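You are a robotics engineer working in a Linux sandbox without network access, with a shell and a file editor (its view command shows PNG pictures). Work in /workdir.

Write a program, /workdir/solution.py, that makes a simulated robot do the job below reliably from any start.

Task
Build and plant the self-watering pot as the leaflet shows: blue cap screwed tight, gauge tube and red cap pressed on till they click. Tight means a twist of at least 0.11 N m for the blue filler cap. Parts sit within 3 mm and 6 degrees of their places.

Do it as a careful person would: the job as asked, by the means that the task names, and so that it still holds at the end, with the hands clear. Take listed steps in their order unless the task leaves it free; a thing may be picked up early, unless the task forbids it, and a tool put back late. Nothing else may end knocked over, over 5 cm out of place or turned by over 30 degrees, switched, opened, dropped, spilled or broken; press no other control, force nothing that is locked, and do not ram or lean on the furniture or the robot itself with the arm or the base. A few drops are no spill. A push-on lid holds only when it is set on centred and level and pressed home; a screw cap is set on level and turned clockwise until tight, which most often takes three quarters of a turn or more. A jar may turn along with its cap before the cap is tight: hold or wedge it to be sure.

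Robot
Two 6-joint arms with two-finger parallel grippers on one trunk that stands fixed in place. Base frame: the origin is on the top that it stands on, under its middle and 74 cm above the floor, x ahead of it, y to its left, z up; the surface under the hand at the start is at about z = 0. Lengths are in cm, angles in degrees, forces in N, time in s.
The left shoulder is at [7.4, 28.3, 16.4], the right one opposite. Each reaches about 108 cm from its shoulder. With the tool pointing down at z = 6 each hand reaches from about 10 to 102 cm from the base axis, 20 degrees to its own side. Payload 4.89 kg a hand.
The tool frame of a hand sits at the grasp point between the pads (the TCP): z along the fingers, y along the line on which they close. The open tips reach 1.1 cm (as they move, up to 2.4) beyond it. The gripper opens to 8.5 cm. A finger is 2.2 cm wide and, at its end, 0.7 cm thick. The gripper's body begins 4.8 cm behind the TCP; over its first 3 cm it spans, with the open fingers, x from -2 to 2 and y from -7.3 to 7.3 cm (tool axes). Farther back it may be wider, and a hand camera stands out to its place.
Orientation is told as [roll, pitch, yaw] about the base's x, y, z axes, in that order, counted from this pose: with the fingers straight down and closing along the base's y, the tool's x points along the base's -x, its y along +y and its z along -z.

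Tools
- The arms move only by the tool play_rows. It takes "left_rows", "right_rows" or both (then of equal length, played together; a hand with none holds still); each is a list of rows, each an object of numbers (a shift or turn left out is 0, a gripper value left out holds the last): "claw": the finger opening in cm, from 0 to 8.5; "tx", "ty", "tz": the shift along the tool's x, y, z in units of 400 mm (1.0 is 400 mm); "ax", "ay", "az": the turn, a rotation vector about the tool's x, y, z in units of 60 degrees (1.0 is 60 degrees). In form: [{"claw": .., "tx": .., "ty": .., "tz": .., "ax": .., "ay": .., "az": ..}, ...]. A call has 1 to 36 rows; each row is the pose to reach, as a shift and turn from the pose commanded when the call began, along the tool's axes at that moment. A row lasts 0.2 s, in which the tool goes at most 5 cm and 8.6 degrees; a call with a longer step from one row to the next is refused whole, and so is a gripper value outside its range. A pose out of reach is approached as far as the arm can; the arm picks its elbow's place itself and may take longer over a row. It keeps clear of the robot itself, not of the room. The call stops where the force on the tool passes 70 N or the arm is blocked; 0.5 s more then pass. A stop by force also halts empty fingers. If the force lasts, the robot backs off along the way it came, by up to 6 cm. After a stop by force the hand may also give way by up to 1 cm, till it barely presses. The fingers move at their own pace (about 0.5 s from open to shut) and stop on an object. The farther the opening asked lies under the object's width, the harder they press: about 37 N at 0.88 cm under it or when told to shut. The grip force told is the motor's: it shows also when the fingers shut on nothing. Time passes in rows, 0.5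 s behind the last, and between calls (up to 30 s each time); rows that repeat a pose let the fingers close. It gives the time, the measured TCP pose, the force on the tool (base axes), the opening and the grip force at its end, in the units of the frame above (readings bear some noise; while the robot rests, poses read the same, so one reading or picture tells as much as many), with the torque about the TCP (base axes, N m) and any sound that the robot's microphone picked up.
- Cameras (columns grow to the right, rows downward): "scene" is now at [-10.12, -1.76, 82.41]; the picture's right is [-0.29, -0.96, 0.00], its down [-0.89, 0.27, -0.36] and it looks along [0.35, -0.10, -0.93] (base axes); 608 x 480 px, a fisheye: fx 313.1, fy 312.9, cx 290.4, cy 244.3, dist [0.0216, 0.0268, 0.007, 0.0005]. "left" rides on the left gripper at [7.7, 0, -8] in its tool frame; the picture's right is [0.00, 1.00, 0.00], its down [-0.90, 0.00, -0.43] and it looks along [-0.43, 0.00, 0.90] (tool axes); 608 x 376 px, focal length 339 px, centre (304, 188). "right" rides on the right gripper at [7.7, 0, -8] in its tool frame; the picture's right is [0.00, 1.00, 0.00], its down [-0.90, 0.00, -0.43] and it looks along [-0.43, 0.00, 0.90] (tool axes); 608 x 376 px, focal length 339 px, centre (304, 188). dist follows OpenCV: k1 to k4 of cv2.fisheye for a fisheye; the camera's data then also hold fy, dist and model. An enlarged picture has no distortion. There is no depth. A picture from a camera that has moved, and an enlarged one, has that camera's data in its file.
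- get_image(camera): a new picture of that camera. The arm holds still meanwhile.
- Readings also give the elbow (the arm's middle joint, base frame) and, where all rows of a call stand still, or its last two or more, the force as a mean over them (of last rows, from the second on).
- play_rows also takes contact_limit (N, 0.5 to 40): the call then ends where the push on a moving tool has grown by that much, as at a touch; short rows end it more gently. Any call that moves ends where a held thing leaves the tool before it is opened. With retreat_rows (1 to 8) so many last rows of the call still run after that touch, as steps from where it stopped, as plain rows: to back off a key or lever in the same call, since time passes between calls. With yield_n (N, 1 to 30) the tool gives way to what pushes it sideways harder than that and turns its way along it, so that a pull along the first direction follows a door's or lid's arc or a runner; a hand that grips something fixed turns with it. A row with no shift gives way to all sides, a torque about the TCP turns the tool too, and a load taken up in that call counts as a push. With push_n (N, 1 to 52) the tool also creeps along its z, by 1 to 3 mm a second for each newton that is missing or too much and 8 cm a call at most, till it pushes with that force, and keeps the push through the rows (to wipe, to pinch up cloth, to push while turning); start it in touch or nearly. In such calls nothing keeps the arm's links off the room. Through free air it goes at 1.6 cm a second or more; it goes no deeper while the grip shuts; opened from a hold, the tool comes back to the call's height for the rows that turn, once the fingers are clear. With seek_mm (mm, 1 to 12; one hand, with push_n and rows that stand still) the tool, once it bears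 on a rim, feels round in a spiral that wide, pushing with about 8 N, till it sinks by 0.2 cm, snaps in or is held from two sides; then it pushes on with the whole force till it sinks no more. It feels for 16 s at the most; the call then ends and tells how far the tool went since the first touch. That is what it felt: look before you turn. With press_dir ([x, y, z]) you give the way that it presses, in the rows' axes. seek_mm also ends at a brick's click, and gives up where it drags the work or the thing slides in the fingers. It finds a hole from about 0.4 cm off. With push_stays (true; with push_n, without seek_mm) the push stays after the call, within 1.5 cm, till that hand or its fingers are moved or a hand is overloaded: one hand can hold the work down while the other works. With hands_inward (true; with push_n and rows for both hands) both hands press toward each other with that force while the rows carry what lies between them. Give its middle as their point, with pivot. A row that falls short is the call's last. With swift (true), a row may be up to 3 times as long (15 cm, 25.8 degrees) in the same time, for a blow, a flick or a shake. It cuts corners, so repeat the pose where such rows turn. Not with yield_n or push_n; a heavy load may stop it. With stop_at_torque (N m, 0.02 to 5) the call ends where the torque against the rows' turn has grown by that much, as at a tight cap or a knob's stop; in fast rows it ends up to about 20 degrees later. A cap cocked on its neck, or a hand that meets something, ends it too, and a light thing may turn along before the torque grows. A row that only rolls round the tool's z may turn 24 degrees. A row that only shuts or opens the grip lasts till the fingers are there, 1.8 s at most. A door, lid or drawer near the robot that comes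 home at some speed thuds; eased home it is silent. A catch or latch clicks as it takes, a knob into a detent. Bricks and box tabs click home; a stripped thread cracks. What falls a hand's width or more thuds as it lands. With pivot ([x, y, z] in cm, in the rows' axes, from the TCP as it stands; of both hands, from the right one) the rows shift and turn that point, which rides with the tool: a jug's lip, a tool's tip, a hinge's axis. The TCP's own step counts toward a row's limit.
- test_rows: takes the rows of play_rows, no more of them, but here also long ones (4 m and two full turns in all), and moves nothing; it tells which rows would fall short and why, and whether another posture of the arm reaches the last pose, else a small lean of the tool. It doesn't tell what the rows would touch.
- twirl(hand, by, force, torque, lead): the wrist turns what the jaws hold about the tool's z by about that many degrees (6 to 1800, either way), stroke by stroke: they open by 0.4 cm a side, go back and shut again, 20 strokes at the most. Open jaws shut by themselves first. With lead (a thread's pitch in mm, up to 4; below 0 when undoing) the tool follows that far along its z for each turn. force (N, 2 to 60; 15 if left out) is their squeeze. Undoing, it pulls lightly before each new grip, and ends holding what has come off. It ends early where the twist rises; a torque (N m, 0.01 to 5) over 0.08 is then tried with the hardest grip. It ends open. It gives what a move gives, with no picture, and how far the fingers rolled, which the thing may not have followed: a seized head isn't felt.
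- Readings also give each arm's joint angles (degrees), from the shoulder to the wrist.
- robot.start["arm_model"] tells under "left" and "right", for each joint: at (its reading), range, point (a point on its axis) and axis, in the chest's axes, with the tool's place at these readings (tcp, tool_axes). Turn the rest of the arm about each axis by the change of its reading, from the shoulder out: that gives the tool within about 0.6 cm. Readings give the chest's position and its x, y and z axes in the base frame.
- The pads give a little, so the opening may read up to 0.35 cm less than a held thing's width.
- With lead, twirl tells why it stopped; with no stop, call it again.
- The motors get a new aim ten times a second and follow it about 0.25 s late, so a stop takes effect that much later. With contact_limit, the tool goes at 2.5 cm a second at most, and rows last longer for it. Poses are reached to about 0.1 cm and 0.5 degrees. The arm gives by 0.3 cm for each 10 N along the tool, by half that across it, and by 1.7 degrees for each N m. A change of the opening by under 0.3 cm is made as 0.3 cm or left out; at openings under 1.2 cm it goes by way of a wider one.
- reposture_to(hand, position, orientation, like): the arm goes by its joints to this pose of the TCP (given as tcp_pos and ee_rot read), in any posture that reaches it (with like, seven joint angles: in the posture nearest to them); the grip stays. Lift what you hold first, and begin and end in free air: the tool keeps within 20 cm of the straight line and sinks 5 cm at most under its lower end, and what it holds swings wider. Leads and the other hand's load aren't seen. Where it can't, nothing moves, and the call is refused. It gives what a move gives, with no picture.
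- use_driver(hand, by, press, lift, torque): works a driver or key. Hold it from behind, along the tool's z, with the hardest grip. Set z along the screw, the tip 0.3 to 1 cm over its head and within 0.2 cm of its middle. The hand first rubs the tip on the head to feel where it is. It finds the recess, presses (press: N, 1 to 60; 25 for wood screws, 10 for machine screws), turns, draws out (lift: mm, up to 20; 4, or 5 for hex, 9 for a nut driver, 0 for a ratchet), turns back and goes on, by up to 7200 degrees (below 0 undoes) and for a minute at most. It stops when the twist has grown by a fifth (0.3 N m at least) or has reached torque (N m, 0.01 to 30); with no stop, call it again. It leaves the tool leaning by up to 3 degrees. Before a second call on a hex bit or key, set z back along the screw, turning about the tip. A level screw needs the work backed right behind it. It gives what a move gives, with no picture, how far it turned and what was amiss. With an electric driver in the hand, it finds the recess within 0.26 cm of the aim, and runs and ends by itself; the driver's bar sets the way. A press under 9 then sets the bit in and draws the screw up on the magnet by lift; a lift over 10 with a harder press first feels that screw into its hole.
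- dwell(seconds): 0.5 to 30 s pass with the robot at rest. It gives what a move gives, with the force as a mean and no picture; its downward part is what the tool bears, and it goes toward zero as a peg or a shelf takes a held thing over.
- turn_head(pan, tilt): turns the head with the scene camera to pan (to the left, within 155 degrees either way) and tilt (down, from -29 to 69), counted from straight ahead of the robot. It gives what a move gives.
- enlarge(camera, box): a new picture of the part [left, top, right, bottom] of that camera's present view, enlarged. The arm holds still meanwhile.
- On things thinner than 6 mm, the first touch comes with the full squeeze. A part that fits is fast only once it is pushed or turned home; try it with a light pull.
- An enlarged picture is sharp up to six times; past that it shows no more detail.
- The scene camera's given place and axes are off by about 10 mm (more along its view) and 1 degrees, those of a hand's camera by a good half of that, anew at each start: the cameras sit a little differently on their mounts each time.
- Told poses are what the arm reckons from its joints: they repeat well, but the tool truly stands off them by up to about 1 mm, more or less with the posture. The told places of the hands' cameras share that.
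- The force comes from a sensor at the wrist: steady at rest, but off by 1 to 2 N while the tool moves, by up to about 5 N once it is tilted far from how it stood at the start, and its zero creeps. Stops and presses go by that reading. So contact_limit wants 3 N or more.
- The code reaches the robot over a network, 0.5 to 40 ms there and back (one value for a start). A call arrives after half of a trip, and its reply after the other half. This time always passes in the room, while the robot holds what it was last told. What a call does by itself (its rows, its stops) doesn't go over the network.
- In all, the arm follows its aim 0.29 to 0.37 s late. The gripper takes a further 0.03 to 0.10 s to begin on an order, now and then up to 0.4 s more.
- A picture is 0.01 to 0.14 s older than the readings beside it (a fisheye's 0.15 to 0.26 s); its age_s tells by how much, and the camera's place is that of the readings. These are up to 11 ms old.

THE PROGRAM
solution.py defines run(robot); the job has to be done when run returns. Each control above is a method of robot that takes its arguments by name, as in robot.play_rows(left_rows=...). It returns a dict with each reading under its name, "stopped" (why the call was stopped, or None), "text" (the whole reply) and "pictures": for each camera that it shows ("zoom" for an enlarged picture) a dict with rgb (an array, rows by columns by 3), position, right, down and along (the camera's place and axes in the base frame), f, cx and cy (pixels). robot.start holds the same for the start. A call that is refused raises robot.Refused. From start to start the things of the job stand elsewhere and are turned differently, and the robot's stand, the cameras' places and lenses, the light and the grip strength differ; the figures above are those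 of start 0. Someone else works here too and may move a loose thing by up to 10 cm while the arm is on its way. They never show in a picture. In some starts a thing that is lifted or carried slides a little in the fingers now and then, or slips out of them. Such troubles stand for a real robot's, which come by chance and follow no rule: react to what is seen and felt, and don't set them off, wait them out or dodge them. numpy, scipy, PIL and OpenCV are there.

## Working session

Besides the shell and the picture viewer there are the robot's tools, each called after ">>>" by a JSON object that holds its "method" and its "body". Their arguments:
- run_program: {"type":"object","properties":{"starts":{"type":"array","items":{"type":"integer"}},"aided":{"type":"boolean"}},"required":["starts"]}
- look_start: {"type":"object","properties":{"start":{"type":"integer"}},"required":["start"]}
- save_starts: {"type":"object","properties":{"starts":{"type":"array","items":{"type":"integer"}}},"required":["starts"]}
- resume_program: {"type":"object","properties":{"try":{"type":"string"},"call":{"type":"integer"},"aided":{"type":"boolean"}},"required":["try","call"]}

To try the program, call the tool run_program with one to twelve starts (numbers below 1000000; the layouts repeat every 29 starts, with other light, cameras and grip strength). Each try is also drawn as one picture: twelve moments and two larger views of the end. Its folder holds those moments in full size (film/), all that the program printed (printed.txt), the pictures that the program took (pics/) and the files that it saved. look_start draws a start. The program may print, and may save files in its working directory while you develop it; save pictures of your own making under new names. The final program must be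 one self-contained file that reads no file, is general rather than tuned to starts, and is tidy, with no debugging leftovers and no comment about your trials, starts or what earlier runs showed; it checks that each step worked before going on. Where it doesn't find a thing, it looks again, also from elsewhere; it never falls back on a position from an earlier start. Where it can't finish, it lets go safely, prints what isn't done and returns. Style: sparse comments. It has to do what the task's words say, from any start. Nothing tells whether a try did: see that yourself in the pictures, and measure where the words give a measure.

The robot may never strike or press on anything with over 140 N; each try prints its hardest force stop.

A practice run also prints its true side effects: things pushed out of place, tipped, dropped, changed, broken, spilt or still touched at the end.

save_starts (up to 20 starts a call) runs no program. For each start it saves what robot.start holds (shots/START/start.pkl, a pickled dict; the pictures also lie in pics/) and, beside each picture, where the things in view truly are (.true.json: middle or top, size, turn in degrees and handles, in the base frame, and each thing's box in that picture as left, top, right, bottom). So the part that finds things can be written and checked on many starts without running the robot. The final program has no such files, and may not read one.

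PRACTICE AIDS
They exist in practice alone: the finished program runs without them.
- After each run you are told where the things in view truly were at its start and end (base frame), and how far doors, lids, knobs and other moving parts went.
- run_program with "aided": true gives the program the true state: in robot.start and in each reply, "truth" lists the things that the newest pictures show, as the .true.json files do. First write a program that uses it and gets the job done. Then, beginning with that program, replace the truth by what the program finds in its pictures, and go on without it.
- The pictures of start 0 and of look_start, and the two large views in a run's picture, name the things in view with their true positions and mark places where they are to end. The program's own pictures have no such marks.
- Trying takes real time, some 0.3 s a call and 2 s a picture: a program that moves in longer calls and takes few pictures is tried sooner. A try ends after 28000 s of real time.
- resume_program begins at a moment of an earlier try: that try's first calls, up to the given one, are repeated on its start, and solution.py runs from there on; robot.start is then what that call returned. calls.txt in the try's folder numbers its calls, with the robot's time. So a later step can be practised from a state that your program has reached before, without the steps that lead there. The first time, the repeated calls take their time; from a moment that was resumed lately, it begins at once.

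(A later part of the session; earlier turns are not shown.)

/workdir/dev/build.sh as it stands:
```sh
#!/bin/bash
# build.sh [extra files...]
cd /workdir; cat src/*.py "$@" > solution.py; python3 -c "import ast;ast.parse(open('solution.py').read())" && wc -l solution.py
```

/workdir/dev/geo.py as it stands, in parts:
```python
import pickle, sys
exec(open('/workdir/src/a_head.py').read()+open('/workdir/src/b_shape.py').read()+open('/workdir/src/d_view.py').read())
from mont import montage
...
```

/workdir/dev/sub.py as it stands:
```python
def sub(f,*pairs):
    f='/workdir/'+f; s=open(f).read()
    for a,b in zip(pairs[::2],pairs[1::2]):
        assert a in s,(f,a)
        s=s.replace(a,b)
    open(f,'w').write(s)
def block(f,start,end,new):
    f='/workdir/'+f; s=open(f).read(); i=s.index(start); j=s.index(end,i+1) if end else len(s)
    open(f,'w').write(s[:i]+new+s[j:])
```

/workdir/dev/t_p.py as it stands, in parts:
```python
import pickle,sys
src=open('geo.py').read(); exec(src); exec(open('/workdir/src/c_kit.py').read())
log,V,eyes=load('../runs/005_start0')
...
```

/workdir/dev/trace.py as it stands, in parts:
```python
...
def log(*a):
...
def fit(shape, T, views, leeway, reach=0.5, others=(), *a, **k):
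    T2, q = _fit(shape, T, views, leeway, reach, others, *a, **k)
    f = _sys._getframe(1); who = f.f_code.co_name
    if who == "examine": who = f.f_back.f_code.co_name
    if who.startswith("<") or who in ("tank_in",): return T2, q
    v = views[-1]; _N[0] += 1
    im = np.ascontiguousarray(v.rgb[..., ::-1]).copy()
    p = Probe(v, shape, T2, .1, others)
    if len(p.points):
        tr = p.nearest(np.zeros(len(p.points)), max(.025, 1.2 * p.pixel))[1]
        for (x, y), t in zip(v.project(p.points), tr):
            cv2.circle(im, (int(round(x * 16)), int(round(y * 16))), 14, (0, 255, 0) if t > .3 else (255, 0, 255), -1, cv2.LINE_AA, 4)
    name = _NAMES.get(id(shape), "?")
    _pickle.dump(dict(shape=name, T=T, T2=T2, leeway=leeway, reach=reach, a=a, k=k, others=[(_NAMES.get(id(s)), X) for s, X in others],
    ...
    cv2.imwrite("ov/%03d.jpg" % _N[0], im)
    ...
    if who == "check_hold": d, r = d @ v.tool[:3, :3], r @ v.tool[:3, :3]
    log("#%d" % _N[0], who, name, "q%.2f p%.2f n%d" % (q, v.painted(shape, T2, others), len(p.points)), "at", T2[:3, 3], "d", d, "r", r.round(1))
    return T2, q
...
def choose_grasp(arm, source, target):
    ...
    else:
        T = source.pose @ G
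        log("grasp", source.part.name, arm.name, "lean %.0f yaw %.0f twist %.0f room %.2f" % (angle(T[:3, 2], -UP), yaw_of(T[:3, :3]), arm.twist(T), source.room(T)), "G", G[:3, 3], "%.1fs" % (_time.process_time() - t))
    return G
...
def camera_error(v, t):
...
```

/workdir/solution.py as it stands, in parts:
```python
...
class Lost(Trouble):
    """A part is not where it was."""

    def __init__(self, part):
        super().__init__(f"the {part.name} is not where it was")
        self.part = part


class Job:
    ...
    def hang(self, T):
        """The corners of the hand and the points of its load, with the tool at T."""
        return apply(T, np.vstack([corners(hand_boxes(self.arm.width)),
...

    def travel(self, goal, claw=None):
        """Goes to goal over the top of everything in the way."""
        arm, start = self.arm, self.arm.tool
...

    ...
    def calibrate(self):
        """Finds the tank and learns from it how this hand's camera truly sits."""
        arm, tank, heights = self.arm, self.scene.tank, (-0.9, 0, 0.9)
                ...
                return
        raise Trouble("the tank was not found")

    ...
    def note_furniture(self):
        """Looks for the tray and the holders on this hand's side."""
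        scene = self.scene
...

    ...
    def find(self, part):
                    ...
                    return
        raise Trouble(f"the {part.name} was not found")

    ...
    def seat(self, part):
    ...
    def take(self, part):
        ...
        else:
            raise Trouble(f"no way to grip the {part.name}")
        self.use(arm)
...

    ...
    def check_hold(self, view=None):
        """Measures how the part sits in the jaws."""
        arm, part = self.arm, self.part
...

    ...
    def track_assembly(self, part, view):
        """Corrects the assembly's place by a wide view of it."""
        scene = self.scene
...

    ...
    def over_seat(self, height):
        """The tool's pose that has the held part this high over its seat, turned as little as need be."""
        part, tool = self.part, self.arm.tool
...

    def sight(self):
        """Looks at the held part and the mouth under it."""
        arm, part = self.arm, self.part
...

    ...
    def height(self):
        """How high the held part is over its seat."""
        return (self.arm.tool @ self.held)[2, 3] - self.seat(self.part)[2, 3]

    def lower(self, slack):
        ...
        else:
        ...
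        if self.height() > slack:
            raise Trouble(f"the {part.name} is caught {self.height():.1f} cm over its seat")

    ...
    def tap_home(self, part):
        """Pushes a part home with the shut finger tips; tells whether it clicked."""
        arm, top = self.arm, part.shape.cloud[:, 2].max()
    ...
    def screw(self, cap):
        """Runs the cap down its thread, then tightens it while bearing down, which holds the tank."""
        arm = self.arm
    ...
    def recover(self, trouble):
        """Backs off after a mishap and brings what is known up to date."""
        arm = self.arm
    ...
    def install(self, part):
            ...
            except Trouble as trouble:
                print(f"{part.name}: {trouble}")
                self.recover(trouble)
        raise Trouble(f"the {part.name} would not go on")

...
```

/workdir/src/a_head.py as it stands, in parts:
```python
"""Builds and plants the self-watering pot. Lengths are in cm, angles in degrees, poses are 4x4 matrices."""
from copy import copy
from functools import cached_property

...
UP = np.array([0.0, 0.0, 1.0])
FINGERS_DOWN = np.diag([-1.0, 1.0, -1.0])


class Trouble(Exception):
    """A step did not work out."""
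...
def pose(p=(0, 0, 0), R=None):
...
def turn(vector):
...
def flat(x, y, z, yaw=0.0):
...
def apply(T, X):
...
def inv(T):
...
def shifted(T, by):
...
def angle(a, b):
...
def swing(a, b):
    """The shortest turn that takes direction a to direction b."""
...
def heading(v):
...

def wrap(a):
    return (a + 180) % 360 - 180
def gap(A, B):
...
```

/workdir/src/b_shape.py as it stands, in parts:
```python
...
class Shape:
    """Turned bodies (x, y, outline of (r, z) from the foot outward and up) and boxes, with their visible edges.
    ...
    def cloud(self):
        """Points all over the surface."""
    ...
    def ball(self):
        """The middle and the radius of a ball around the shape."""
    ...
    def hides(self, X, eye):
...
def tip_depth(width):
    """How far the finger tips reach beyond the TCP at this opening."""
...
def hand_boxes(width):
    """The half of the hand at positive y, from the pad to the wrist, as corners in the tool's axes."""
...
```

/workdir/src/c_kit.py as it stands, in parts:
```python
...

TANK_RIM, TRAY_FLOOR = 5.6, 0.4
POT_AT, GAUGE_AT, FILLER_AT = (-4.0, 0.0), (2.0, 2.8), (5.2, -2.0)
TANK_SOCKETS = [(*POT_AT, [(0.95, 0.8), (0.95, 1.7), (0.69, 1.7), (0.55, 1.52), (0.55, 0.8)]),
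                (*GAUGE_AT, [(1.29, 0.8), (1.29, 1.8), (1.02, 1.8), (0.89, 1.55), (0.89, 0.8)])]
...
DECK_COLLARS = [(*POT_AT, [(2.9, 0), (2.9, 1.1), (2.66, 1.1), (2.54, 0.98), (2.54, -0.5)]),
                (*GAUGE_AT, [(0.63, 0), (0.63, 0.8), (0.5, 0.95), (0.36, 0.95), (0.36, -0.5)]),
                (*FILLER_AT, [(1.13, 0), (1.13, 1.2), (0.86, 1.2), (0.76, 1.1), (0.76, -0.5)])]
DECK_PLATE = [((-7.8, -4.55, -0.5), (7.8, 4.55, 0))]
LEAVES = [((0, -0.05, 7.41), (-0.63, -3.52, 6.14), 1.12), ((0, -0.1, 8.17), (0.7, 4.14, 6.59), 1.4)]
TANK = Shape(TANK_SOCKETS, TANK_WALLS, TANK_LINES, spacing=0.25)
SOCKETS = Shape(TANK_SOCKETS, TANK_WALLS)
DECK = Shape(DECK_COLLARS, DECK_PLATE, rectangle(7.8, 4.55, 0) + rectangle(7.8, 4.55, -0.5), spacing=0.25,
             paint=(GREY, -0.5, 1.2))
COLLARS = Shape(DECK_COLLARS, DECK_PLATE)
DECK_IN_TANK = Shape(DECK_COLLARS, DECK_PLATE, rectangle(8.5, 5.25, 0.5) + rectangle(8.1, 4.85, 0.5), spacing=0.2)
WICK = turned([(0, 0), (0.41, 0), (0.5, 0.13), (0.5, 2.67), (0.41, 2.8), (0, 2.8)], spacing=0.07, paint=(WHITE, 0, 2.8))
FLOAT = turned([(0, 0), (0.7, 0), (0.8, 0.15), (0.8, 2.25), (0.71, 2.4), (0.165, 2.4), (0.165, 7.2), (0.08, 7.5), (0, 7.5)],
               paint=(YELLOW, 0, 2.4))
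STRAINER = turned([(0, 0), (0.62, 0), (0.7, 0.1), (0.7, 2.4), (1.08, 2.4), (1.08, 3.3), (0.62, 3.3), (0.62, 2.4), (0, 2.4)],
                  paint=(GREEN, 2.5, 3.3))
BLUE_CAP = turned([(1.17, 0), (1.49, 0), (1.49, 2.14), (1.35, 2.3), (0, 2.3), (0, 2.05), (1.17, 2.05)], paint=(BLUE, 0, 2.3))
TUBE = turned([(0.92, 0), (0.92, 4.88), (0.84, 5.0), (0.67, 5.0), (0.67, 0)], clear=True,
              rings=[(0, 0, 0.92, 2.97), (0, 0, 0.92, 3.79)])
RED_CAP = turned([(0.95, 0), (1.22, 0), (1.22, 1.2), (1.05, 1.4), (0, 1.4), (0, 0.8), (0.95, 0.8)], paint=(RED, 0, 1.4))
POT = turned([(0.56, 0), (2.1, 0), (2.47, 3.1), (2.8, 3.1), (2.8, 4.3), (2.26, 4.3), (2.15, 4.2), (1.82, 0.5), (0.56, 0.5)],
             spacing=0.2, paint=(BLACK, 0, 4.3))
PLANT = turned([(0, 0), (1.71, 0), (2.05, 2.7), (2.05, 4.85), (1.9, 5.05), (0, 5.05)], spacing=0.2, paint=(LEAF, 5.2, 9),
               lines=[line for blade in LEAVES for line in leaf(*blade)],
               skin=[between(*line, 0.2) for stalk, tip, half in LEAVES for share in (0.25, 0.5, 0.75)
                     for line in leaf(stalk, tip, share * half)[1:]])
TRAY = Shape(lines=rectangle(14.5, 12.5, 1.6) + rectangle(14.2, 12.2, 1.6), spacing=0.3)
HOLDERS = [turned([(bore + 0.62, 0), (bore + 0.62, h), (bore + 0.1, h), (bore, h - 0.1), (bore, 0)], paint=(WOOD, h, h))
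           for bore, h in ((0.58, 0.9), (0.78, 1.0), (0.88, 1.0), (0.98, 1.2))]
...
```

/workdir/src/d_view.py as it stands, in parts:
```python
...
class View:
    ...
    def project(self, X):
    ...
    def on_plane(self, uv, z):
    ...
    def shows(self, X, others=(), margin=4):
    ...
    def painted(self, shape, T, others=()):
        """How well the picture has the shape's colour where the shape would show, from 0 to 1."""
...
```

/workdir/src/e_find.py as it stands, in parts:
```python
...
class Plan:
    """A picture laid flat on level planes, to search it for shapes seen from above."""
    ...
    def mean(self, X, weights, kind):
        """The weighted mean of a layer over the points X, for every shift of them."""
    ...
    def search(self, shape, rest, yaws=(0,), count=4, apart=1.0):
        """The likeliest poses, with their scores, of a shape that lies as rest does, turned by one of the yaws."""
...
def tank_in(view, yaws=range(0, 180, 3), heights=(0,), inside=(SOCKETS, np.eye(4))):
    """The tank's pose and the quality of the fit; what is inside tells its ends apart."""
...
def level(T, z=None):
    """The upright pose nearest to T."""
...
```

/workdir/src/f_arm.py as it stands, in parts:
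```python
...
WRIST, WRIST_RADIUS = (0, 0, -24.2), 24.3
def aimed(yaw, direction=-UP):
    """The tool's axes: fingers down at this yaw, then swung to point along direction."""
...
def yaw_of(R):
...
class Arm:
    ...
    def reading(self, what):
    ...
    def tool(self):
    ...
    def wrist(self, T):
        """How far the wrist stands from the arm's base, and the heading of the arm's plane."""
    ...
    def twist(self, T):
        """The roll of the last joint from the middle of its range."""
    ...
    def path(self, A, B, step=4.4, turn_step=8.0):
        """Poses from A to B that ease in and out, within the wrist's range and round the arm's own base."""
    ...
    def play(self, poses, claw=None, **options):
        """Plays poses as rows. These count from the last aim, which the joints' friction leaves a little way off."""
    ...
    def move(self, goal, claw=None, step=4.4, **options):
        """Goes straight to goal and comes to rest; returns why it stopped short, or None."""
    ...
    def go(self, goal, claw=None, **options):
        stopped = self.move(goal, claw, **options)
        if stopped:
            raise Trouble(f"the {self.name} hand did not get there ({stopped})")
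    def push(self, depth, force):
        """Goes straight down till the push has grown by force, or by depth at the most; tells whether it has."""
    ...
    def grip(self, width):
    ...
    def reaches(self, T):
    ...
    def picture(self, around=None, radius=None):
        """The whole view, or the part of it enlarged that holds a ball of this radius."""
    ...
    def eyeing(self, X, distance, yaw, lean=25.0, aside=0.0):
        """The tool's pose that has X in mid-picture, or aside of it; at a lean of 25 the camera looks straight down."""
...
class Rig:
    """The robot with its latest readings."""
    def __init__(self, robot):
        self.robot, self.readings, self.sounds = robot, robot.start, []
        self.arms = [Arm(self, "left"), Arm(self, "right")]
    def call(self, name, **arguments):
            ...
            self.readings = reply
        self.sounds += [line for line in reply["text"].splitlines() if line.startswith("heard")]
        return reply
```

View /tmp/m.jpg

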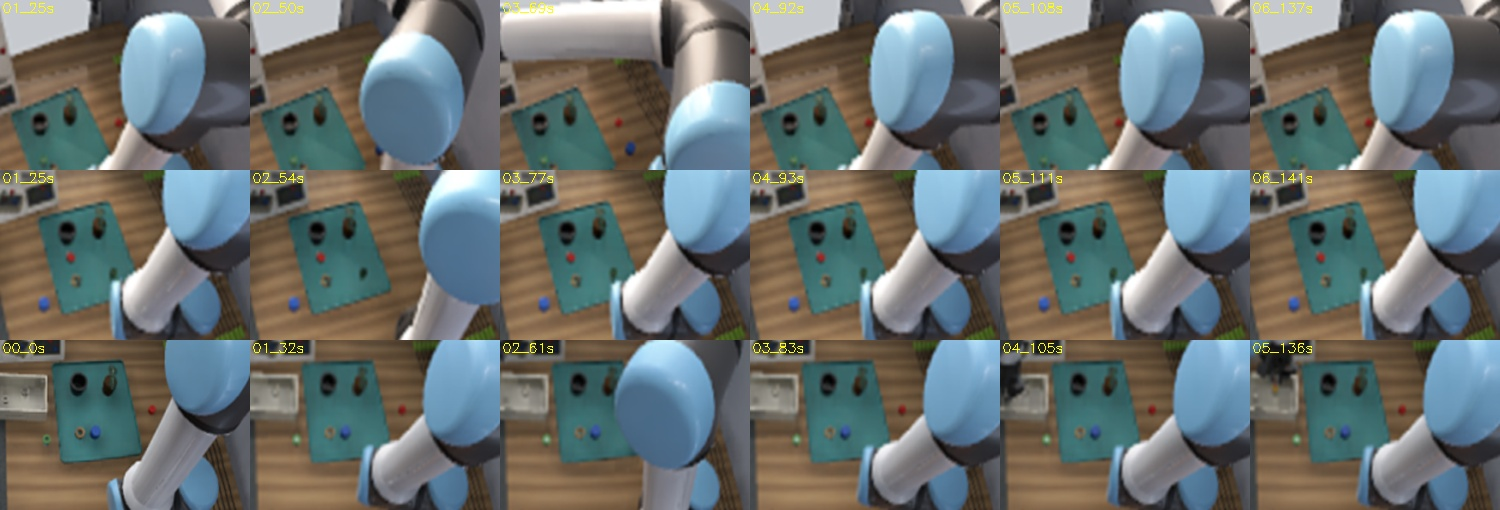

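```bash
cd /workdir && cp -r src /tmp/src_017 && cat > src/g_scene.py <<'EOF'


# ---------------------------------------------------------------- what stands where

@dataclass(eq=False)
class Part:
    """A piece of the kit.

    It goes on its base at seat, through mouth, and passes a narrow place at each height of entries; set on
    properly, it rests no higher than slack. The jaws take it across width, between the heights of zone, and must
    not reach below lowest when they seat it. tilts are the ways it can lie once it has fallen over.
    """
    name: str
    shape: Shape
    base: "Part" = None
    mouth: Shape = None
    seat: tuple = (0, 0, 0)
    entries: tuple = ()
    slack: float = 0.25
    width: float = 0.0
    zone: tuple = (0, 0)
    lowest: float = 0.0
    axis: tuple = (0, 0, 0)
    tilts: tuple = ()
    keyed: bool = False
    pose: np.ndarray = None
    placed: bool = False
    fast: bool = False

    @property
    def home(self):
        return self.base.pose @ pose(self.seat)

    @property
    def marks(self):
        """Points along the top of the mouth."""
        marks = self.mouth.points[self.mouth.points[:, 2] > self.mouth.points[:, 2].max() - 0.25]
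        return apply(self.base.pose, marks[::1 + len(marks) // 40])

    def near_home(self, T, height):
        away = T[:3, 3] - self.home[:3, 3]
        askew = angle(T[:3, 0], self.home[:3, 0]) if self.keyed else 0
        return np.hypot(*away[:2]) < 0.35 and abs(away[2]) < height and tilt_of(T) < 5.5 and askew < 5.5

    def spun(self, yaw):
        """A turn about the axis that the jaws close on."""
        return flat(*self.axis, yaw) @ inv(pose(self.axis))

    def rest(self, tilt):
        """How it lies at this tilt on a level floor, with its middle over the origin."""
        R = turn((0, tilt, 0))
        return pose(-np.r_[(R @ self.shape.ball[0])[:2], (self.shape.cloud @ R[2]).min()], R)


class Scene:
    """The parts and the furniture, as far as they have been seen."""

    def __init__(self):
        wick_socket, float_socket, pot_collar, gauge_collar, filler_collar, filler_neck = (
            Shape([lathe], spacing=0.06) for lathe in [*TANK_SOCKETS, *DECK_COLLARS, FILLER_NECK])
        tank = self.tank = Part("tank", TANK, placed=True)
        wick = Part("wick", WICK, tank, wick_socket, (*POT_AT, 0.8), (0.9,),
                    width=1.0, zone=(0.15, 2.65), lowest=1.25, tilts=(90,))
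        bob = Part("float", FLOAT, tank, float_socket, (*GAUGE_AT, 0.8), (1.0,),
                   width=0.33, zone=(2.6, 7.2), lowest=5.2, tilts=(92,))
        deck = self.deck = Part("deck", DECK, tank, TANK, (0, 0, DECK_TOP), (3.7, 1.0),
                                width=5.8, zone=(0, 1.1), lowest=0.2, axis=(*POT_AT, 0), keyed=True)
        strainer = Part("strainer", STRAINER, deck, filler_collar, (*FILLER_AT, -1.2), (2.4,),
                        width=2.16, zone=(2.4, 3.3), lowest=2.55, tilts=(83, 180))
        blue = self.blue = Part("blue cap", BLUE_CAP, deck, filler_neck, (*FILLER_AT, 0.15), (1.95,), slack=1.3,
                                width=2.98, zone=(0, 2.14), lowest=0.7, tilts=(90, 180))
        tube = self.tube = Part("gauge tube", TUBE, deck, gauge_collar, (*GAUGE_AT, 0), (3.2, 0.95), slack=0.4,
                                width=1.84, zone=(0, 4.88), lowest=2.6, tilts=(90,))
        red = self.red = Part("red cap", RED_CAP, tube, TUBE, (0, 0, 4.2), (0.8,), slack=0.4,
                              width=2.44, zone=(0, 1.2), lowest=0.2, tilts=(90, 180))
        pot = Part("inner pot", POT, deck, pot_collar, (*POT_AT, -1.95), (3.1,),
                   width=5.6, zone=(3.1, 4.3), lowest=3.3, tilts=(79, 180))
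        plant = Part("plant", PLANT, pot, POT, (0, 0, 0.5), (3.8,),
                     width=4.1, zone=(2.7, 4.85), lowest=4.0, tilts=(86, -86), keyed=True)
        self.parts = [wick, bob, deck, strainer, blue, tube, red, pot, plant]
        self.trays, self.holders = [], []

    def things(self, *but, near=None):
        """Shapes and poses of what can hide or obstruct something."""
        things = self.holders + [(p.shape, p.pose) for p in [self.tank, *self.parts] if p.pose is not None and p not in but]
        return [(shape, T) for shape, T in things if near is None or gap(T, near) < shape.ball[1] + 14]

    def floor(self, X):
        """The height of the table, a tray or the tank's inside under each point."""
        floors = [(T, (14.4, 12.4), TRAY_FLOOR) for T in self.trays]
        if self.tank.pose is not None:
            floors.append((self.tank.pose, (8.2, 4.95), DECK_TOP if self.deck.placed else TANK_FLOOR))
        height = np.zeros(np.shape(X)[:-1])
        for T, half, z in floors:
            height = np.where((np.abs(apply(inv(T), X)[..., :2]) < half).all(-1), z, height)
        return height

    def headroom(self, X):
        """The least height of points over the floor, and over the leaflet that leans back behind all things."""
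        behind = [T[0, 3] + 15 for T in self.trays] + [T[0, 3] + 3 for _, T in self.things()]
        return float((X[..., 2] - np.maximum(self.floor(X), (X[..., 0] - max(behind)) * 1.4)).min())

    def skyline(self, *but):
        """The highest points of all things."""
        things = self.things(*but) + [(TRAY, T) for T in self.trays]
        return tops(np.vstack([apply(T, shape.cloud) for shape, T in things]))

    def free_spot(self, arm, part):
        """A place on a tray or before the tank with much room around it, well within this arm's reach."""
        grid = np.array([(x, y, 0) for x in range(-10, 11, 2) for y in range(-8, 9, 2)])
        spots = np.vstack([apply(T, grid) for T in [*self.trays, flat(26, 0, 0)]])
        skyline = self.skyline(part)[::5]
        away = np.linalg.norm(spots[:, None, :2] - skyline[:, :2], axis=2)
        room = np.minimum((away - 0.7 * skyline[:, 2]).min(1), away.min(1) - part.shape.ball[1])
        stretch = np.abs(np.linalg.norm(spots[:, :2] - arm.base, axis=1) - 34)
        best = spots[(np.minimum(room, 6) - 0.25 * stretch).argmax()]
        return flat(*best[:2], float(self.floor(best)))

    def shift_assembly(self, motion):
        for part in [self.tank, *self.parts]:
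            if part.placed:
                part.pose = level(motion @ part.pose)


def tops(X):
    X = X[np.argsort(-X[:, 2])]
    return X[np.unique(np.rint(X[:, 0] / 0.15) * 1e4 + np.rint(X[:, 1] / 0.15), return_index=True)[1]]


# ---------------------------------------------------------------- choosing a grasp

YAWS, MOST_LEAN = range(0, 360, 15), 66
PAD_POINTS = ((0, 0), (0.5, 0), (-0.5, 0), (0, 0.4), (0, 0.8), (0.8, 0), (-0.8, 0))


def corners(boxes):
    return np.array([[box[i, 0], side * box[j, 1], box[k, 2]]
                     for box in boxes for side in (1, -1) for i, j, k in np.ndindex(2, 2, 2)])


def pad_corners(width):
    return np.array([(x, 0, tip_depth(width) - back) for x in (-1.1, 1.1) for back in (0, 3.8)])


def grasps(part, tilts, seating):
    """Poses of the tool in the part's axes that suit these tilts of it, each with a cost for how poorly it holds."""
    tip, found = tip_depth(part.width), []
    line = np.outer(np.arange(*part.zone, 0.02), UP)
    for lean in range(-176, 181, 8):
        R = turn((0, lean, 0)) @ FINGERS_DOWN
        for x, back in PAD_POINTS if all(abs(abs(lean) - tilt) < MOST_LEAN for tilt in tilts) else ():
            point = np.array([x, 0, tip - back])
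            least = part.lowest - ((pad_corners(part.width) - point) @ R[2]).min()
            for height in least + np.array([0, 0.3, 0.7]) if seating else np.arange(part.zone[0], part.zone[1] + 0.3, 0.35):
                G = pose(height * UP - R @ point, R)
                touch = apply(inv(G), line)
                length = 0.02 * ((np.abs(touch[:, 0]) < 1.0) & (np.abs(touch[:, 2] - tip + 1.9) < 1.87)).sum()
                if length > 0.4 and (lean % 180 or not back):
                    found.append((seating * abs(lean) / 25 + 0.8 / length + abs(x), shifted(G, part.axis)))
    return sorted(found, key=lambda grasp: grasp[0])


class Site:
    """The room around a part at one pose, for a hand that comes from above."""
    turns_along = True

    def __init__(self, scene, part, T):
        self.scene, self.part, self.pose = scene, part, T
        own = part.shape.cloud[np.hypot(*(part.shape.cloud - part.axis)[:, :2].T) > part.width / 2 + 0.03]
        X = np.vstack([scene.skyline(part), tops(apply(T, own[:len(own) * self.turns_along]))])
        self.cloud = X[np.hypot(*(X - apply(T, part.axis))[:, :2].T) < 22]

    def room(self, tool, spare=0.8):
        """How near the hand comes to anything while it closes from so much wider than the part."""
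        both = np.array([hand_boxes(self.part.width), hand_boxes(min(8.5, self.part.width + spare))])
        boxes = np.stack([both[:, :, 0].min(0), both[:, :, 1].max(0)], 1)
        outline = apply(tool, corners(boxes))
        bottom, room = outline[:, 2].min(), min(1.0, 3 * self.scene.headroom(outline))
        if room <= 0:
            return 0.0
        X = self.cloud[self.cloud[:, 2] > bottom - 0.4]
        X = np.vstack([X, *(X[X[:, 2] - down > bottom] - down * UP for down in (0.7, 1.5, 3, 5))])
        X = apply(inv(tool), X)
        X[:, 1] = np.abs(X[:, 1])
        for lo, hi in boxes:
            near = X[((X > lo - 1) & (X < hi + 1)).all(1)]
            outside = np.maximum(np.maximum(lo - near, near - hi), 0) * (1, 1, 3)
            room = min(room, np.linalg.norm(outside, axis=1).min(initial=1.0))
        return room

    def cost(self, arm, tool):
        lean = angle(tool[:3, 2], -UP)
        if lean > MOST_LEAN or arm.wrist(tool)[0] < WRIST_RADIUS or abs(arm.twist(tool)) > 160:
            return np.inf
        room = self.room(tool)
        if room < 0.08:
            return np.inf
        failed = sum(gap(tool, T) < 1.5 and angle(tool[:3, 0], T[:3, 0]) < 40 for T in arm.failed)
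        return 0.3 / room - 0.3 + (lean / 45) ** 2 + (arm.twist(tool) / 200) ** 2 + 3 * failed

    def tools(self, G):
        """The tool's poses for a grasp, spun round the part."""
        return [self.pose @ self.part.spun(yaw) @ G for yaw in YAWS]

    def costs(self, arm, G):
        return np.array([self.cost(arm, tool) for tool in self.tools(G)])

    def best(self, arm, G):
        """The tool's best pose for a part that is held by G, or None."""
        costs = self.costs(arm, G)
        return self.tools(G)[costs.argmin()] if np.isfinite(costs.min()) else None


class Seat(Site):
    """The room around a part's place in the assembly."""

    def __init__(self, scene, part):
        super().__init__(scene, part, part.home)

    def cost(self, arm, tool):
        """Adds a cost for how little of the mouth the camera sees with the part held over it."""
        cost = super().cost(arm, tool)
        if cost == np.inf:
            return cost
        rise, marks = (self.part.entries[0] + 2) * UP, self.part.marks
        camera = shifted(tool, rise) @ arm.mount
        ahead = apply(inv(camera), marks)
        seen = (np.abs(ahead[:, :2]) < ahead[:, 2:] * (0.85, 0.52)).all(1)
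        for shape, T in [*self.scene.things(self.part, near=self.pose), (self.part.shape, shifted(self.pose, rise))]:
            seen[seen] = ~shape.hides(apply(inv(T), marks[seen]), apply(inv(T), camera[:3, 3]))
        return cost + 0.3 / (seen.mean() + 0.08) - 0.3

    def best(self, arm, G):
        if apply(G, pad_corners(self.part.width))[:, 2].min() < self.part.lowest - 0.2:
            return None
        return self.pose @ G if self.part.keyed else super().best(arm, G)


class Clearing(Site):
    """A free place to set a part down at a tilt, turned any way."""
    turns_along = False

    def __init__(self, scene, part, arm, tilt):
        self.spot = scene.free_spot(arm, part)
        super().__init__(scene, part, self.spot @ part.rest(tilt))

    def tools(self, G):
        ways = [inv(self.spot) @ self.pose @ self.part.spun(side - heading(G[:3, 1])) @ G for side in (90, -90)]
        return [self.spot @ flat(0, 0, 0, yaw) @ min(ways, key=lambda T: T[2, 2]) for yaw in YAWS]


def choose_grasp(arm, source, target):
    """The tool's pose in the part's axes that serves best to take it from source to target, or None."""
    part, seating, options = source.part, isinstance(target, Seat), []
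    for poor, G in grasps(part, (tilt_of(source.pose), tilt_of(target.pose)), seating):
        if len(options) >= 45 or len(options) >= 9 and poor > min(cost for cost, _ in options):
            break
        costs = source.costs(arm, G)
        if np.isfinite(costs.min()):
            there = target.costs(arm, G)
            costs += there if seating and part.keyed else there.min()
            options += [(poor + costs[i], part.spun(YAWS[i]) @ G) for i in costs.argsort()[:3] if costs[i] < np.inf]
    for _, G in sorted(options, key=lambda option: option[0]):
        ends = source.pose @ G, target.best(arm, G)
        if all(T is not None and arm.reaches(T) and arm.reaches(shifted(T, 12 * UP)) for T in ends):
            return G
    return None
EOF
cat > src/h_job.py <<'EOF'


# ---------------------------------------------------------------- the job

class Lost(Trouble):
    """A part is not where it was."""

    def __init__(self, part):
        super().__init__(f"the {part.name} is not where it was")
        self.part = part


class Job:
    """One hand works at a time; part is what it holds, and held is that part's pose in the tool's axes."""

    def __init__(self, robot):
        self.rig, self.scene = Rig(robot), Scene()
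        self.arm, self.part, self.held = self.rig.arms[-1], None, None

    # ------------------------------------------------------------ getting about

    def hang(self, T):
        """The corners of the hand and the points of its load, with the tool at T."""
        return apply(T, np.vstack([corners(hand_boxes(self.arm.width)),
                                   *(apply(held, shape.cloud[::7]) for shape, held in self.arm.load)]))

    def travel(self, goal, claw=None):
        """Goes to goal over the top of everything in the way."""
        arm, start = self.arm, self.arm.tool
        height = min(start[2, 3], goal[2, 3])
        if self.scene.things():
            skyline = self.scene.skyline(self.part)
            for T in [start, *arm.path(start, goal)]:
                X = self.hang(pose((*T[:2, 3], 0), T[:3, :3]))
                low = X[X[:, 2] < X[:, 2].min() + 6]
                under = ((skyline[:, :2] > low[:, :2].min(0) - 2) & (skyline[:, :2] < low[:, :2].max(0) + 2)).all(1)
                height = max(height, skyline[under, 2].max(initial=0) + 1.5 - X[:, 2].min(), 1 - self.scene.headroom(X))
        if start[2, 3] < height - 0.3:
            arm.go(shifted(start, (height - start[2, 3]) * UP))
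        if goal[2, 3] < height - 0.3:
            arm.go(shifted(goal, (height - goal[2, 3]) * UP), claw)
        arm.go(goal, claw)

    def lookout(self, x, y, height=46):
        """Looks straight down from this height."""
        self.travel(self.arm.eyeing(np.array([np.clip(x, 22, 46), y, 0]), height, 0), None if self.part else 8.5)

    def park(self):
        self.lookout(38, 46 * self.arm.side, 56)

    def use(self, arm):
        if arm is not self.arm:
            self.park()
            self.arm = arm

    # ------------------------------------------------------------ looking

    def calibrate(self):
        """Finds the tank and learns from it how this hand's camera truly sits."""
        arm, tank, heights = self.arm, self.scene.tank, (-0.9, 0, 0.9)
        for y in (0, 8, -8, 0):
            self.lookout(34, y)
            views = [arm.picture()]
            T, quality = tank_in(views[0], heights=heights)
            if quality < 0.35:
                continue
            tanks, middle = [T], T[:3, 3] * (1, 1, 0) + 4.3 * UP
            for yaw, lean, distance, aside in ((-110, 0, 29, 0), (-30, 22, 26, 8), (-30, 22, 26, -8), (60, 0, 27, 0)):
                arm.go(arm.eyeing(middle, distance, arm.side * yaw, lean, aside))
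                views.append(arm.picture(middle, 11))
                tanks.append(tank_in(views[-1], heading(T[:3, 0]) + np.arange(-4, 5, 2), heights)[0])
            error, T, misfit = camera_error(views, tanks)
            if misfit < 0.12:
                arm.mount, tank.pose = arm.mount @ error, T
                return
        raise Trouble("the tank was not found")

    def find_tank(self):
        scene = self.scene
        inside = (COLLARS, pose(scene.deck.seat)) if scene.deck.placed else (SOCKETS, np.eye(4))
        for x, y in ((34, 0), (30, 10), (30, -10), (26, 0)):
            self.lookout(x, y)
            T, quality = tank_in(self.arm.picture(), inside=inside)
            if quality > 0.4:
                scene.shift_assembly(level(T, 0) @ inv(scene.tank.pose))
                return
        raise Trouble("the tank was not found")

    def note_furniture(self):
        """Looks for the tray and the holders on this hand's side."""
        scene, side = self.scene, self.arm.side
        self.lookout(34, 30 * side)
        view = self.arm.picture()
        score, T = Plan(view, 0.25).search(TRAY, np.eye(4), range(-30, 31, 2), 1)[0]
        if score > 0.5:
            scene.trays = [other for other in scene.trays if other[1, 3] * side < 0]
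            scene.trays.append(fit(TRAY, T, [view], (0.2, 0.2, 0, 0, 0, 1), 0.5)[0])
        scene.holders = [(shape, T) for shape, T in scene.holders if T[1, 3] * side < 0]
        for _, T in Plan(view, 0.125).search(HOLDERS[1], flat(0, 0, TRAY_FLOOR), count=12, apart=2):
            if scene.floor(T[:3, 3]) == TRAY_FLOOR:
                self.note_holder(self.arm.picture(T[:3, 3], 3), T)
        return view

    def note_holder(self, view, T):
        fits = [(shape, *fit(shape, T, [view], (0.2, 0.2, 0, 0, 0, 0), 0.6)) for shape in HOLDERS]
        shape, T, quality = max(fits, key=lambda found: found[2])
        if quality > 0.55 and view.painted(shape, T) > 0.25 and all(gap(T, other) > 2 for _, other in self.scene.holders):
            self.scene.holders.append((shape, T))

    def examine(self, part, T, shift, colour=0.35):
        """Fits a loose part near T in an enlarged picture; the quality also drops where the colour is wrong."""
        middle, radius = part.shape.ball
        reach, lying = 0.1 + 2.3 * shift, 30 < tilt_of(T) < 150
        leeway = (1, 1, 1.5, 10, 10, 6) if part is self.scene.deck else (1, 1, 0, 0, 12 * lying, 16 * (lying or part.keyed))
        view, others = self.arm.picture(apply(T, middle), radius + reach + 0.5), self.scene.things(part, near=T)
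        T, quality = fit(part.shape, T, [view], shift * np.array(leeway), reach, others, middle, turn(heading(T[:3, 2]) * UP))
        return T, quality * min(1, view.painted(part.shape, T, others) / colour)

    def guesses(self, part, view, tilt, level):
        """The likeliest poses of a part that lies at this tilt on a floor near this level."""
        scene, propped = self.scene, 0.8 * (part is self.scene.deck)
        plan = Plan(view, 0.25 if propped else 0.2 if part.keyed else 0.125)
        yaws = range(0, 360, 6 if propped else 10) if part.keyed or tilt % 180 else [0]
        for score, T in plan.search(part.shape, shifted(part.rest(tilt), (level + propped) * UP), yaws, 5, 1.5):
            middle = apply(T, part.shape.ball[0])
            rise = float(scene.floor(middle)) - level
            if score > 0.08 and (abs(rise) < 1 or propped):
                yield shifted(T, view.on_plane(view.project(middle), middle[2] + rise * (abs(rise) < 1)) - middle)

    def spot(self, part, view, tilts=(0,), levels=(0.3,)):
        """Searches one picture for a loose part and checks the likeliest places closely; gives the best quality."""
        scene, best, part.pose = self.scene, 0.4, None
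        taken = [apply(T, shape.ball[0] * (0, 0, 1) + (*centre, 0)) for shape, T in scene.things(part)
                 if shape not in HOLDERS for centre, _ in shape.lathes]
        guesses = [T for shape, T in scene.holders if part is scene.tube and shape is HOLDERS[-1]]
        guesses += [T for tilt in tilts for level in levels for T in self.guesses(part, view, tilt, level)]
        for T in guesses:
            middle = apply(T, part.shape.ball[0])
            if (best < 0.65 or len(tilts) > 1) and all(np.hypot(*(middle - X)[:2]) > 1.2 or part is scene.deck for X in taken):
                T, quality = self.examine(part, T, 0.27)
                if quality > best:
                    best, part.pose = quality, T
        return best

    def find(self, part, near):
        """Looks for a part on its seat, around near, and then all over the table."""
        scene, (x, y) = self.scene, near[:2]
        levels = (0.3, DECK_TOP) if scene.deck.placed or part is scene.deck else (0.3,)
        self.lookout(x, y, 34)
        if np.hypot(*(near - part.home[:3, 3])[:2]) < 10 and self.inspect(part):
            return
        best, found = 0.4, None
        for x, y, height in ((x, y, 34), (x - 6, y + 9, 40), (x + 6, y - 9, 40), (34, 30, 46), (34, 0, 46), (34, -30, 46)):
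            if y * self.arm.side < -15:
                self.use(next(arm for arm in self.rig.arms if arm is not self.arm))
            self.lookout(x, y, height)
            quality = self.spot(part, self.arm.picture(), (0, *part.tilts), levels)
            if quality > best:
                best, found = quality, part.pose
            if best > 0.55:
                break
        part.pose = found
        if found is None:
            raise Trouble(f"the {part.name} was not found")

    def refit(self, part, shift, colour):
        T, quality = self.examine(part, part.pose, shift, colour)
        if quality < 0.3:
            raise Lost(part)
        part.pose = T

    def track_assembly(self):
        """Corrects the assembly's place by a wide view of it."""
        scene = self.scene
        base, shape = (scene.deck, DECK_IN_TANK) if scene.deck.placed else (scene.tank, TANK)
        T, quality = fit(shape, base.pose, [self.arm.picture()], (0.4, 0.4, 0, 0, 0, 2), 1.0, scene.things(base, near=base.pose))
        if quality < 0.35:
            raise Lost(scene.tank)
        scene.shift_assembly(T @ inv(base.pose))

    def track_mouth(self, part, view):
        """Corrects the assembly's place by a close view of the part's mouth, if enough of that shows."""
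        scene, base = self.scene, part.base
        others = [thing for thing in scene.things(near=base.pose) if thing[0] is not part.mouth]
        if view.shows(part.marks, others).mean() > 0.35:
            T, quality = fit(part.mouth, base.pose, [view], (0.1, 0.1, 0, 0, 0, 0.3 * (part is scene.deck)), 0.3, others)
            if quality > 0.35:
                scene.shift_assembly(T @ inv(base.pose))

    def inspect(self, part):
        """Looks for the part on its seat and tells whether it is there, fastened or not."""
        self.track_assembly()
        middle, radius = part.shape.ball
        view, others = self.arm.picture(apply(part.home, middle), radius + 2), self.scene.things(part, near=part.home)
        fits = [fit(part.shape, shifted(part.home, rise * UP), [view], (0.08, 0.08, 0.25, 1, 1, 2 * part.keyed), 0.6, others)
                for rise in (0, 0.8)]
        T, quality = max(fits, key=lambda found: found[1])
        part.pose = T if quality > 0.4 and view.painted(part.shape, T, others) > 0.1 else None
        return part.pose is not None

    # ------------------------------------------------------------ holding

    def plan(self, part):
        """Picks the arm, the grasp and where the part goes: to its seat, or aside to be taken anew."""
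        scene, tilt = self.scene, tilt_of(part.pose)
        source = Site(scene, part, part.pose)
        aims = [None, 0] if tilt < 30 else [0, part.tilts[0]] if tilt < 130 else [part.tilts[0]]
        for aim in aims:
            for arm in sorted(self.rig.arms, key=lambda arm: -arm.side * part.pose[1, 3] - 12 * (arm is self.arm)):
                self.use(arm)
                target = Seat(scene, part) if aim is None else Clearing(scene, part, arm, aim)
                G = choose_grasp(arm, source, target)
                if G is not None:
                    return source, G, target
        raise Trouble(f"no way to grip the {part.name}")

    def take(self, part, source, G):
        arm = self.arm
        spare = next((spare for spare in (2.4, 1.6) if source.room(part.pose @ G, spare) > 0.4), 0.8)
        top = apply(part.pose, part.shape.cloud)[:, 2].max()
        rise = max(3.0, top + 1.5 - self.hang(part.pose @ G)[:, 2].min() + tip_depth(part.width) - tip_depth(arm.width)) * UP
        self.travel(shifted(part.pose @ G, rise), max(part.width + spare, 1.4))
        self.refit(part, 0.3, 0.25)
        arm.go(shifted(part.pose @ G, rise))
        if arm.push(rise[2], 5) and gap(arm.tool, part.pose @ G) > 0.2:
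            arm.failed.append(part.pose @ G)
            raise Lost(part)
        self.refit(part, 0.1, 0.05)
        arm.go(part.pose @ G)
        arm.grip(max(0, part.width - 1.2))
        self.part, self.held, part.pose = part, inv(arm.tool) @ part.pose, None
        arm.load = [(part.shape, self.held)]
        if self.holding():
            arm.go(shifted(arm.tool, 1.8 * UP), step=0.6)
        self.check_hold()

    def holding(self):
        return self.part is not None and max(0.1, self.part.width - 0.5) < self.arm.width < self.part.width + 0.25

    def check_hold(self, view=None):
        """Measures how the part sits in the jaws."""
        arm, part = self.arm, self.part
        if not self.holding():
            raise Lost(part)
        T = arm.tool @ self.held
        middle, radius = part.shape.ball
        view = copy(view or arm.picture(apply(T, middle), radius + 0.8))
        view.blockers = view.blockers[:1]
        leeway = np.array([0.15, 0.08, 0.08, 0.4, 1.5, 0.7 * part.keyed])
        pivot = apply(inv(self.held), (0, 0, tip_depth(part.width) - 0.5))
        others, axes = self.scene.things(near=T), arm.tool[:3, :3]
        T, quality = fit(part.shape, T, [view], leeway, 0.4, others, pivot, axes)
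        if quality < 0.45:
            slid, better = fit(part.shape, T, [view], leeway * (3, 1, 6, 1, 6, 2), 1.5, others, pivot, axes)
            T = slid if better > quality else T
        self.held = inv(view.tool) @ T
        arm.load = [(part.shape, self.held)]

    def let_go(self):
        arm, part = self.arm, self.part
        part.pose = arm.tool @ self.held
        arm.grip(max(part.width + 0.8, 1.4))
        self.part, arm.load = None, []
        inside = apply(self.held, part.shape.cloud)
        depth = tip_depth(part.width) - inside[np.abs(inside[:, 0]) < 1.5, 2].min(initial=0)
        arm.go(arm.tool @ pose((0, 0, -max(2.5, depth + 1.2))), step=1.0)

    def set_down(self, clearing):
        arm = self.arm
        for rise in (3.0, 1.0):
            T = clearing.best(arm, inv(self.held))
            if T is None:
                raise Trouble(f"no way to set the {self.part.name} down")
            (self.travel if rise > 1 else arm.go)(shifted(T, rise * UP))
            self.check_hold()
        arm.push(2.0, 3)
        part = self.part
        self.let_go()
        middle, tilt = apply(part.pose, part.shape.ball[0]), tilt_of(clearing.pose)
        yaw = heading(part.pose[:3, 2] if 0 < tilt < 180 else part.pose[:3, 0])
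        part.pose = flat(*middle[:2], clearing.spot[2, 3], yaw) @ part.rest(tilt)

    # ------------------------------------------------------------ fitting

    def over_seat(self, height):
        """The tool's pose that has the held part this high over its seat, turned as little as need be."""
        home, R = self.part.home, (self.arm.tool @ self.held)[:3, :3]
        return pose(home[:3, 3] + height * UP, home[:3, :3] if self.part.keyed else swing(R[:, 2], UP) @ R) @ inv(self.held)

    def height(self):
        """How high the held part is over its seat."""
        return (self.arm.tool @ self.held)[2, 3] - self.part.home[2, 3]

    def sight(self):
        """Looks at the held part and the mouth under it."""
        arm, part = self.arm, self.part
        middle, radius = part.shape.ball
        held, mouth = apply(arm.tool @ self.held, middle), part.marks.mean(0)
        view = arm.picture((held + mouth) / 2, max(radius + 1, (radius + np.linalg.norm(held - mouth)) / 2 + 1.5))
        self.check_hold(view)
        view.blockers[1:] = arm.load
        self.track_mouth(part, view)

    def align(self, height):
        for _ in range(4):
            self.sight()
            goal = self.over_seat(height)
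            if gap(goal, self.arm.tool) < 0.05:
                break
            self.arm.go(goal)

    def lower(self):
        """Feeds the held part in till it rests on its seat; where it catches, it is pushed and then felt in."""
        arm, part = self.arm, self.part
        for entry in part.entries:
            if entry is not part.entries[0] and arm.push(self.height() - entry - 0.4, 4):
                break
            self.align(entry + 0.4)
        else:
            arm.push(self.height() + 0.4, 4)
        if self.height() > part.slack and self.holding():
            arm.push(self.height() + 0.5, 9)
        for _ in range(2):
            if self.height() > part.slack and self.holding():
                arm.play([arm.tool] * 3, push_n=9, seek_mm=2.5, press_dir=(-UP @ arm.tool[:3, :3]).tolist())
        if not self.holding():
            raise Lost(part)
        if self.height() > part.slack:
            raise Trouble(f"the {part.name} is caught {self.height():.1f} cm over its seat")

    def set_on(self, seat):
        """Carries the held part to its seat, presses it home if it is a push fit, and lets go."""
        arm, part, scene = self.arm, self.part, self.scene
        T = seat.best(arm, inv(self.held))
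        if T is None:
            return self.set_down(Clearing(scene, part, arm, 0))
        self.travel(shifted(T, (part.entries[0] + 3) * UP))
        self.track_assembly()
        self.rig.clicked = False
        self.lower()
        if part in (scene.tube, scene.red):
            arm.push(self.height() + 1.0, 24)
            part.fast = self.rig.clicked
        self.let_go()
        self.inspect(part)

    def press(self, part):
        """Pushes a part home with the shut finger tips; tells whether it clicked."""
        arm, top = self.arm, part.shape.cloud[:, 2].max()
        T = pose(apply(part.home, (top + tip_depth(1.1)) * UP), aimed(yaw_of(arm.tool[:3, :3])))
        self.travel(shifted(T, 1.2 * UP), 0)
        self.rig.clicked = False
        for force in (26, 38):
            if not self.rig.clicked:
                arm.push(arm.tool[2, 3] - T[2, 3] + 1.4, force)
        arm.go(shifted(T, 3 * UP), 4, step=1.0)
        return self.rig.clicked

    def screw(self, cap):
        """Runs the cap down its thread, then tightens it while bearing down, which holds the tank."""
        arm, G = self.arm, pose((0, 0, cap.lowest + tip_depth(cap.width)), FINGERS_DOWN)
        T = min((cap.home @ cap.spun(yaw) @ G for yaw in YAWS), key=lambda T: abs(arm.twist(T) - 50))
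        self.travel(shifted(T, 4 * UP), cap.width + 1.6)
        for turns in range(8):
            arm.go(shifted(T, max(0.0, 0.6 - 0.2 * turns) * UP), step=0.5)
            if "stopped:" in self.rig.call("twirl", hand=arm.name, by=360, force=15, torque=0.06, lead=2.0)["text"]:
                break
        arm.go(T, step=0.5)
        idle, tight = arm.reading("moment")[2], False
        arm.grip(0)
        for _ in range(12):
            if not tight:
                arm.play([arm.tool @ flat(0, 0, 0, 0.8 * i) for i in (1, 2, 3, 4, 4, 4)], push_n=12)
                tight = arm.reading("moment")[2] - idle > TIGHT
        arm.play([arm.tool @ pose((0, 0, -0.36))] * 3)
        arm.grip(cap.width + 1.2)
        arm.go(shifted(arm.tool, 3.2 * UP), step=1.0)
        return tight

    # ------------------------------------------------------------ the steps

    def prepare(self):
        scene = self.scene
        for arm in self.rig.arms:
            arm.go(shifted(arm.tool, (37 - arm.tool[2, 3]) * UP))
        for arm in self.rig.arms:
            self.use(arm)
            self.calibrate()
            view = self.note_furniture()
            for part in sorted((part for part in scene.parts if part.pose is None), key=lambda part: -part.width):
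                self.spot(part, view)

    def advance(self, part):
        """Takes the next step that brings this part toward its place."""
        scene = self.scene
        if self.part:
            self.set_on(Seat(scene, part))
        elif part.pose is None:
            self.find(part, self.arm.tool[:3, 3])
        elif not part.near_home(part.pose, part.slack + 0.2):
            if part.fast:
                raise Lost(part)
            source, G, target = self.plan(part)
            self.take(part, source, G)
            (self.set_on if isinstance(target, Seat) else self.set_down)(target)
        elif part in (scene.blue, scene.tube, scene.red) and not part.fast:
            part.fast = self.screw(part) if part is scene.blue else self.press(part)
            self.inspect(part)
        elif part.near_home(part.pose, 0.45):
            part.pose, part.placed = level(part.pose, part.home[2, 3]) if part.keyed else part.home, True
        else:
            raise Lost(part)

    def recover(self, trouble):
        """Backs off after a mishap and brings what is known up to date."""
        arm = self.arm
        if self.part and not self.holding():
            self.part, arm.load = None, []
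            arm.grip(arm.width + 2)
        arm.move(shifted(arm.tool, 4 * UP), step=1.0)
        if isinstance(trouble, Lost):
            if trouble.part is self.scene.tank:
                self.find_tank()
            else:
                trouble.part.pose = None

    def install(self, part):
        troubles = []
        for _ in range(20):
            try:
                self.advance(part)
            except Trouble as trouble:
                print(f"{part.name}: {trouble}")
                troubles.append(str(trouble))
                if troubles[-3:] == troubles[-1:] * 3 and not isinstance(trouble, Lost):
                    break
                self.recover(trouble)
            if part.placed:
                return
        raise Trouble(f"the {part.name} would not go on")

    def leave(self):
        """Sets down what is still held and takes the hand away."""
        if self.holding():
            try:
                self.set_down(Clearing(self.scene, self.part, self.arm, 0))
            except Trouble:
                if self.holding():
                    self.arm.push(self.arm.tool[2, 3], 4)
                    self.let_go()
        self.part, self.arm.load = None, []
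        self.park()


def run(robot):
    job = Job(robot)
    try:
        job.prepare()
        for part in job.scene.parts:
            job.install(part)
    except Trouble as trouble:
        print(f"Giving up: {trouble}.")
    try:
        job.leave()
    except Trouble as trouble:
        print(f"The hand is not parked: {trouble}.")
    left = [part.name for part in job.scene.parts if not part.placed]
    print(f"Not done: {', '.join(left)}." if left else "The pot is built and planted.")
EOF
cat > /tmp/e.py <<'EOF'
exec(open('/workdir/dev/sub.py').read())
sub('src/a_head.py', "from functools", "from dataclasses import dataclass\nfrom functools",
 "def wrap(a):", "def tilt_of(T):\n    return angle(T[:3, 2], UP)\n\n\ndef wrap(a):",
 "FINGERS_DOWN = np.diag([-1.0, 1.0, -1.0])\n", "FINGERS_DOWN = np.diag([-1.0, 1.0, -1.0])\nTIGHT = 0.2  # N m on the filler cap: the 0.11 asked for, with a margin for the wrist sensor\n")
sub('src/c_kit.py', "TANK_RIM, TRAY_FLOOR = 5.6, 0.4", "TANK_RIM, TANK_FLOOR, DECK_TOP, TRAY_FLOOR = 5.6, 0.8, 5.1, 0.4",
 "DECK_PLATE = ", "FILLER_NECK = (*FILLER_AT, [(1.13, 0), (1.13, 1.2), (1.08, 1.2), (1.08, 2.1), (0.62, 2.1), (0.62, 0)])\nDECK_PLATE = ")
sub('src/f_arm.py', "self.robot, self.readings, self.sounds = robot, robot.start, []", "self.robot, self.readings, self.clicked = robot, robot.start, False",
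 """        self.sounds += [line for line in reply["text"].splitlines() if line.startswith("heard")]
""", """        self.clicked |= bool(re.search("^heard:.*(snap|click)", reply["text"], re.MULTILINE))
""")
sub('src/a_head.py', "from copy import copy", "import re\nfrom copy import copy")
sub('dev/trace.py', """source.part.name, arm.name, "lean""", """source.part.name, arm.name, type(target).__name__, "%.0f>%.0f" % (tilt_of(source.pose), tilt_of(target.pose)), "lean""",
  """ "r", r.round(1))""", """ "r", r.round(1), "t%.0f" % tilt_of(T2))""")
EOF
python3 /tmp/e.py
cat > dev/x1.py <<'EOF'

_print = print
def print(*a, **k):
    _print(*a, **k)
    if not k: log("PRINT", *a)
_lower = Job.lower
def _l(self):
    try: _lower(self)
    finally:
        if self.part: log("rest", self.part.name, "%.2f" % self.height())
Job.lower = _l
_install = Job.install
def _i(self, part):
    log("==", part.name); _install(self, part)
Job.install = _i
EOF
cat > dev/x3.py <<'EOF'

# exercise: lay parts down / turn them over on purpose, then let the normal code recover
PLANS = {"strainer": [83], "blue cap": [90, 180], "red cap": [90, 180], "wick": [90], "float": [92], "gauge tube": [90], "inner pot": [79], "plant": [86]}
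def run(robot):
    job = Job(robot); job.prepare(); sc = job.scene
    tank_x = sc.tank.pose[0, 3]
    names = {0: ["strainer", "wick"], 1: ["blue cap", "float"], 2: ["red cap", "gauge tube"], 3: ["inner pot", "plant"]}[int(round(tank_x * 10)) % 4 if False else PICK(tank_x)]
    for part in [p for p in sc.parts if p.name in names]:
        log("==", part.name)
        try:
            for tilt in PLANS[part.name]:
                arm = max(job.rig.arms, key=lambda a: a.side * part.pose[1, 3]); job.use(arm)
                src, tgt = Site(sc, part, part.pose), Clearing(sc, part, arm, tilt)
                G = choose_grasp(arm, src, tgt)
                if G is None: raise Trouble("no grasp")
                job.take(part, src, G); job.set_down(tgt)
                log("set", part.pose[:3, 3], tilt_of(part.pose))
            part.pose = None
            for _ in range(8):
                try:
                    if part.pose is None: job.find(part, job.arm.tool[:3, 3]); print(part.name, "found tilt %.0f" % tilt_of(part.pose))
                    if tilt_of(part.pose) < 5: break
                    src, G, tgt = job.plan(part); job.take(part, src, G); job.set_down(tgt)
                    if tilt_of(part.pose) < 5: part.pose = None
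                except Trouble as t:
                    print(part.name, t); job.recover(t)
        except Trouble as t:
            print("x", part.name, t); job.recover(t); job.leave()
    job.leave()
def PICK(x): return int(np.abs(np.array([39.6, 29.4, 38.1, 36.8]) - x).argmin())
EOF
dev/build.sh dev/trace.py dev/x1.py dev/x3.py
```

```text
1531 solution.py
```

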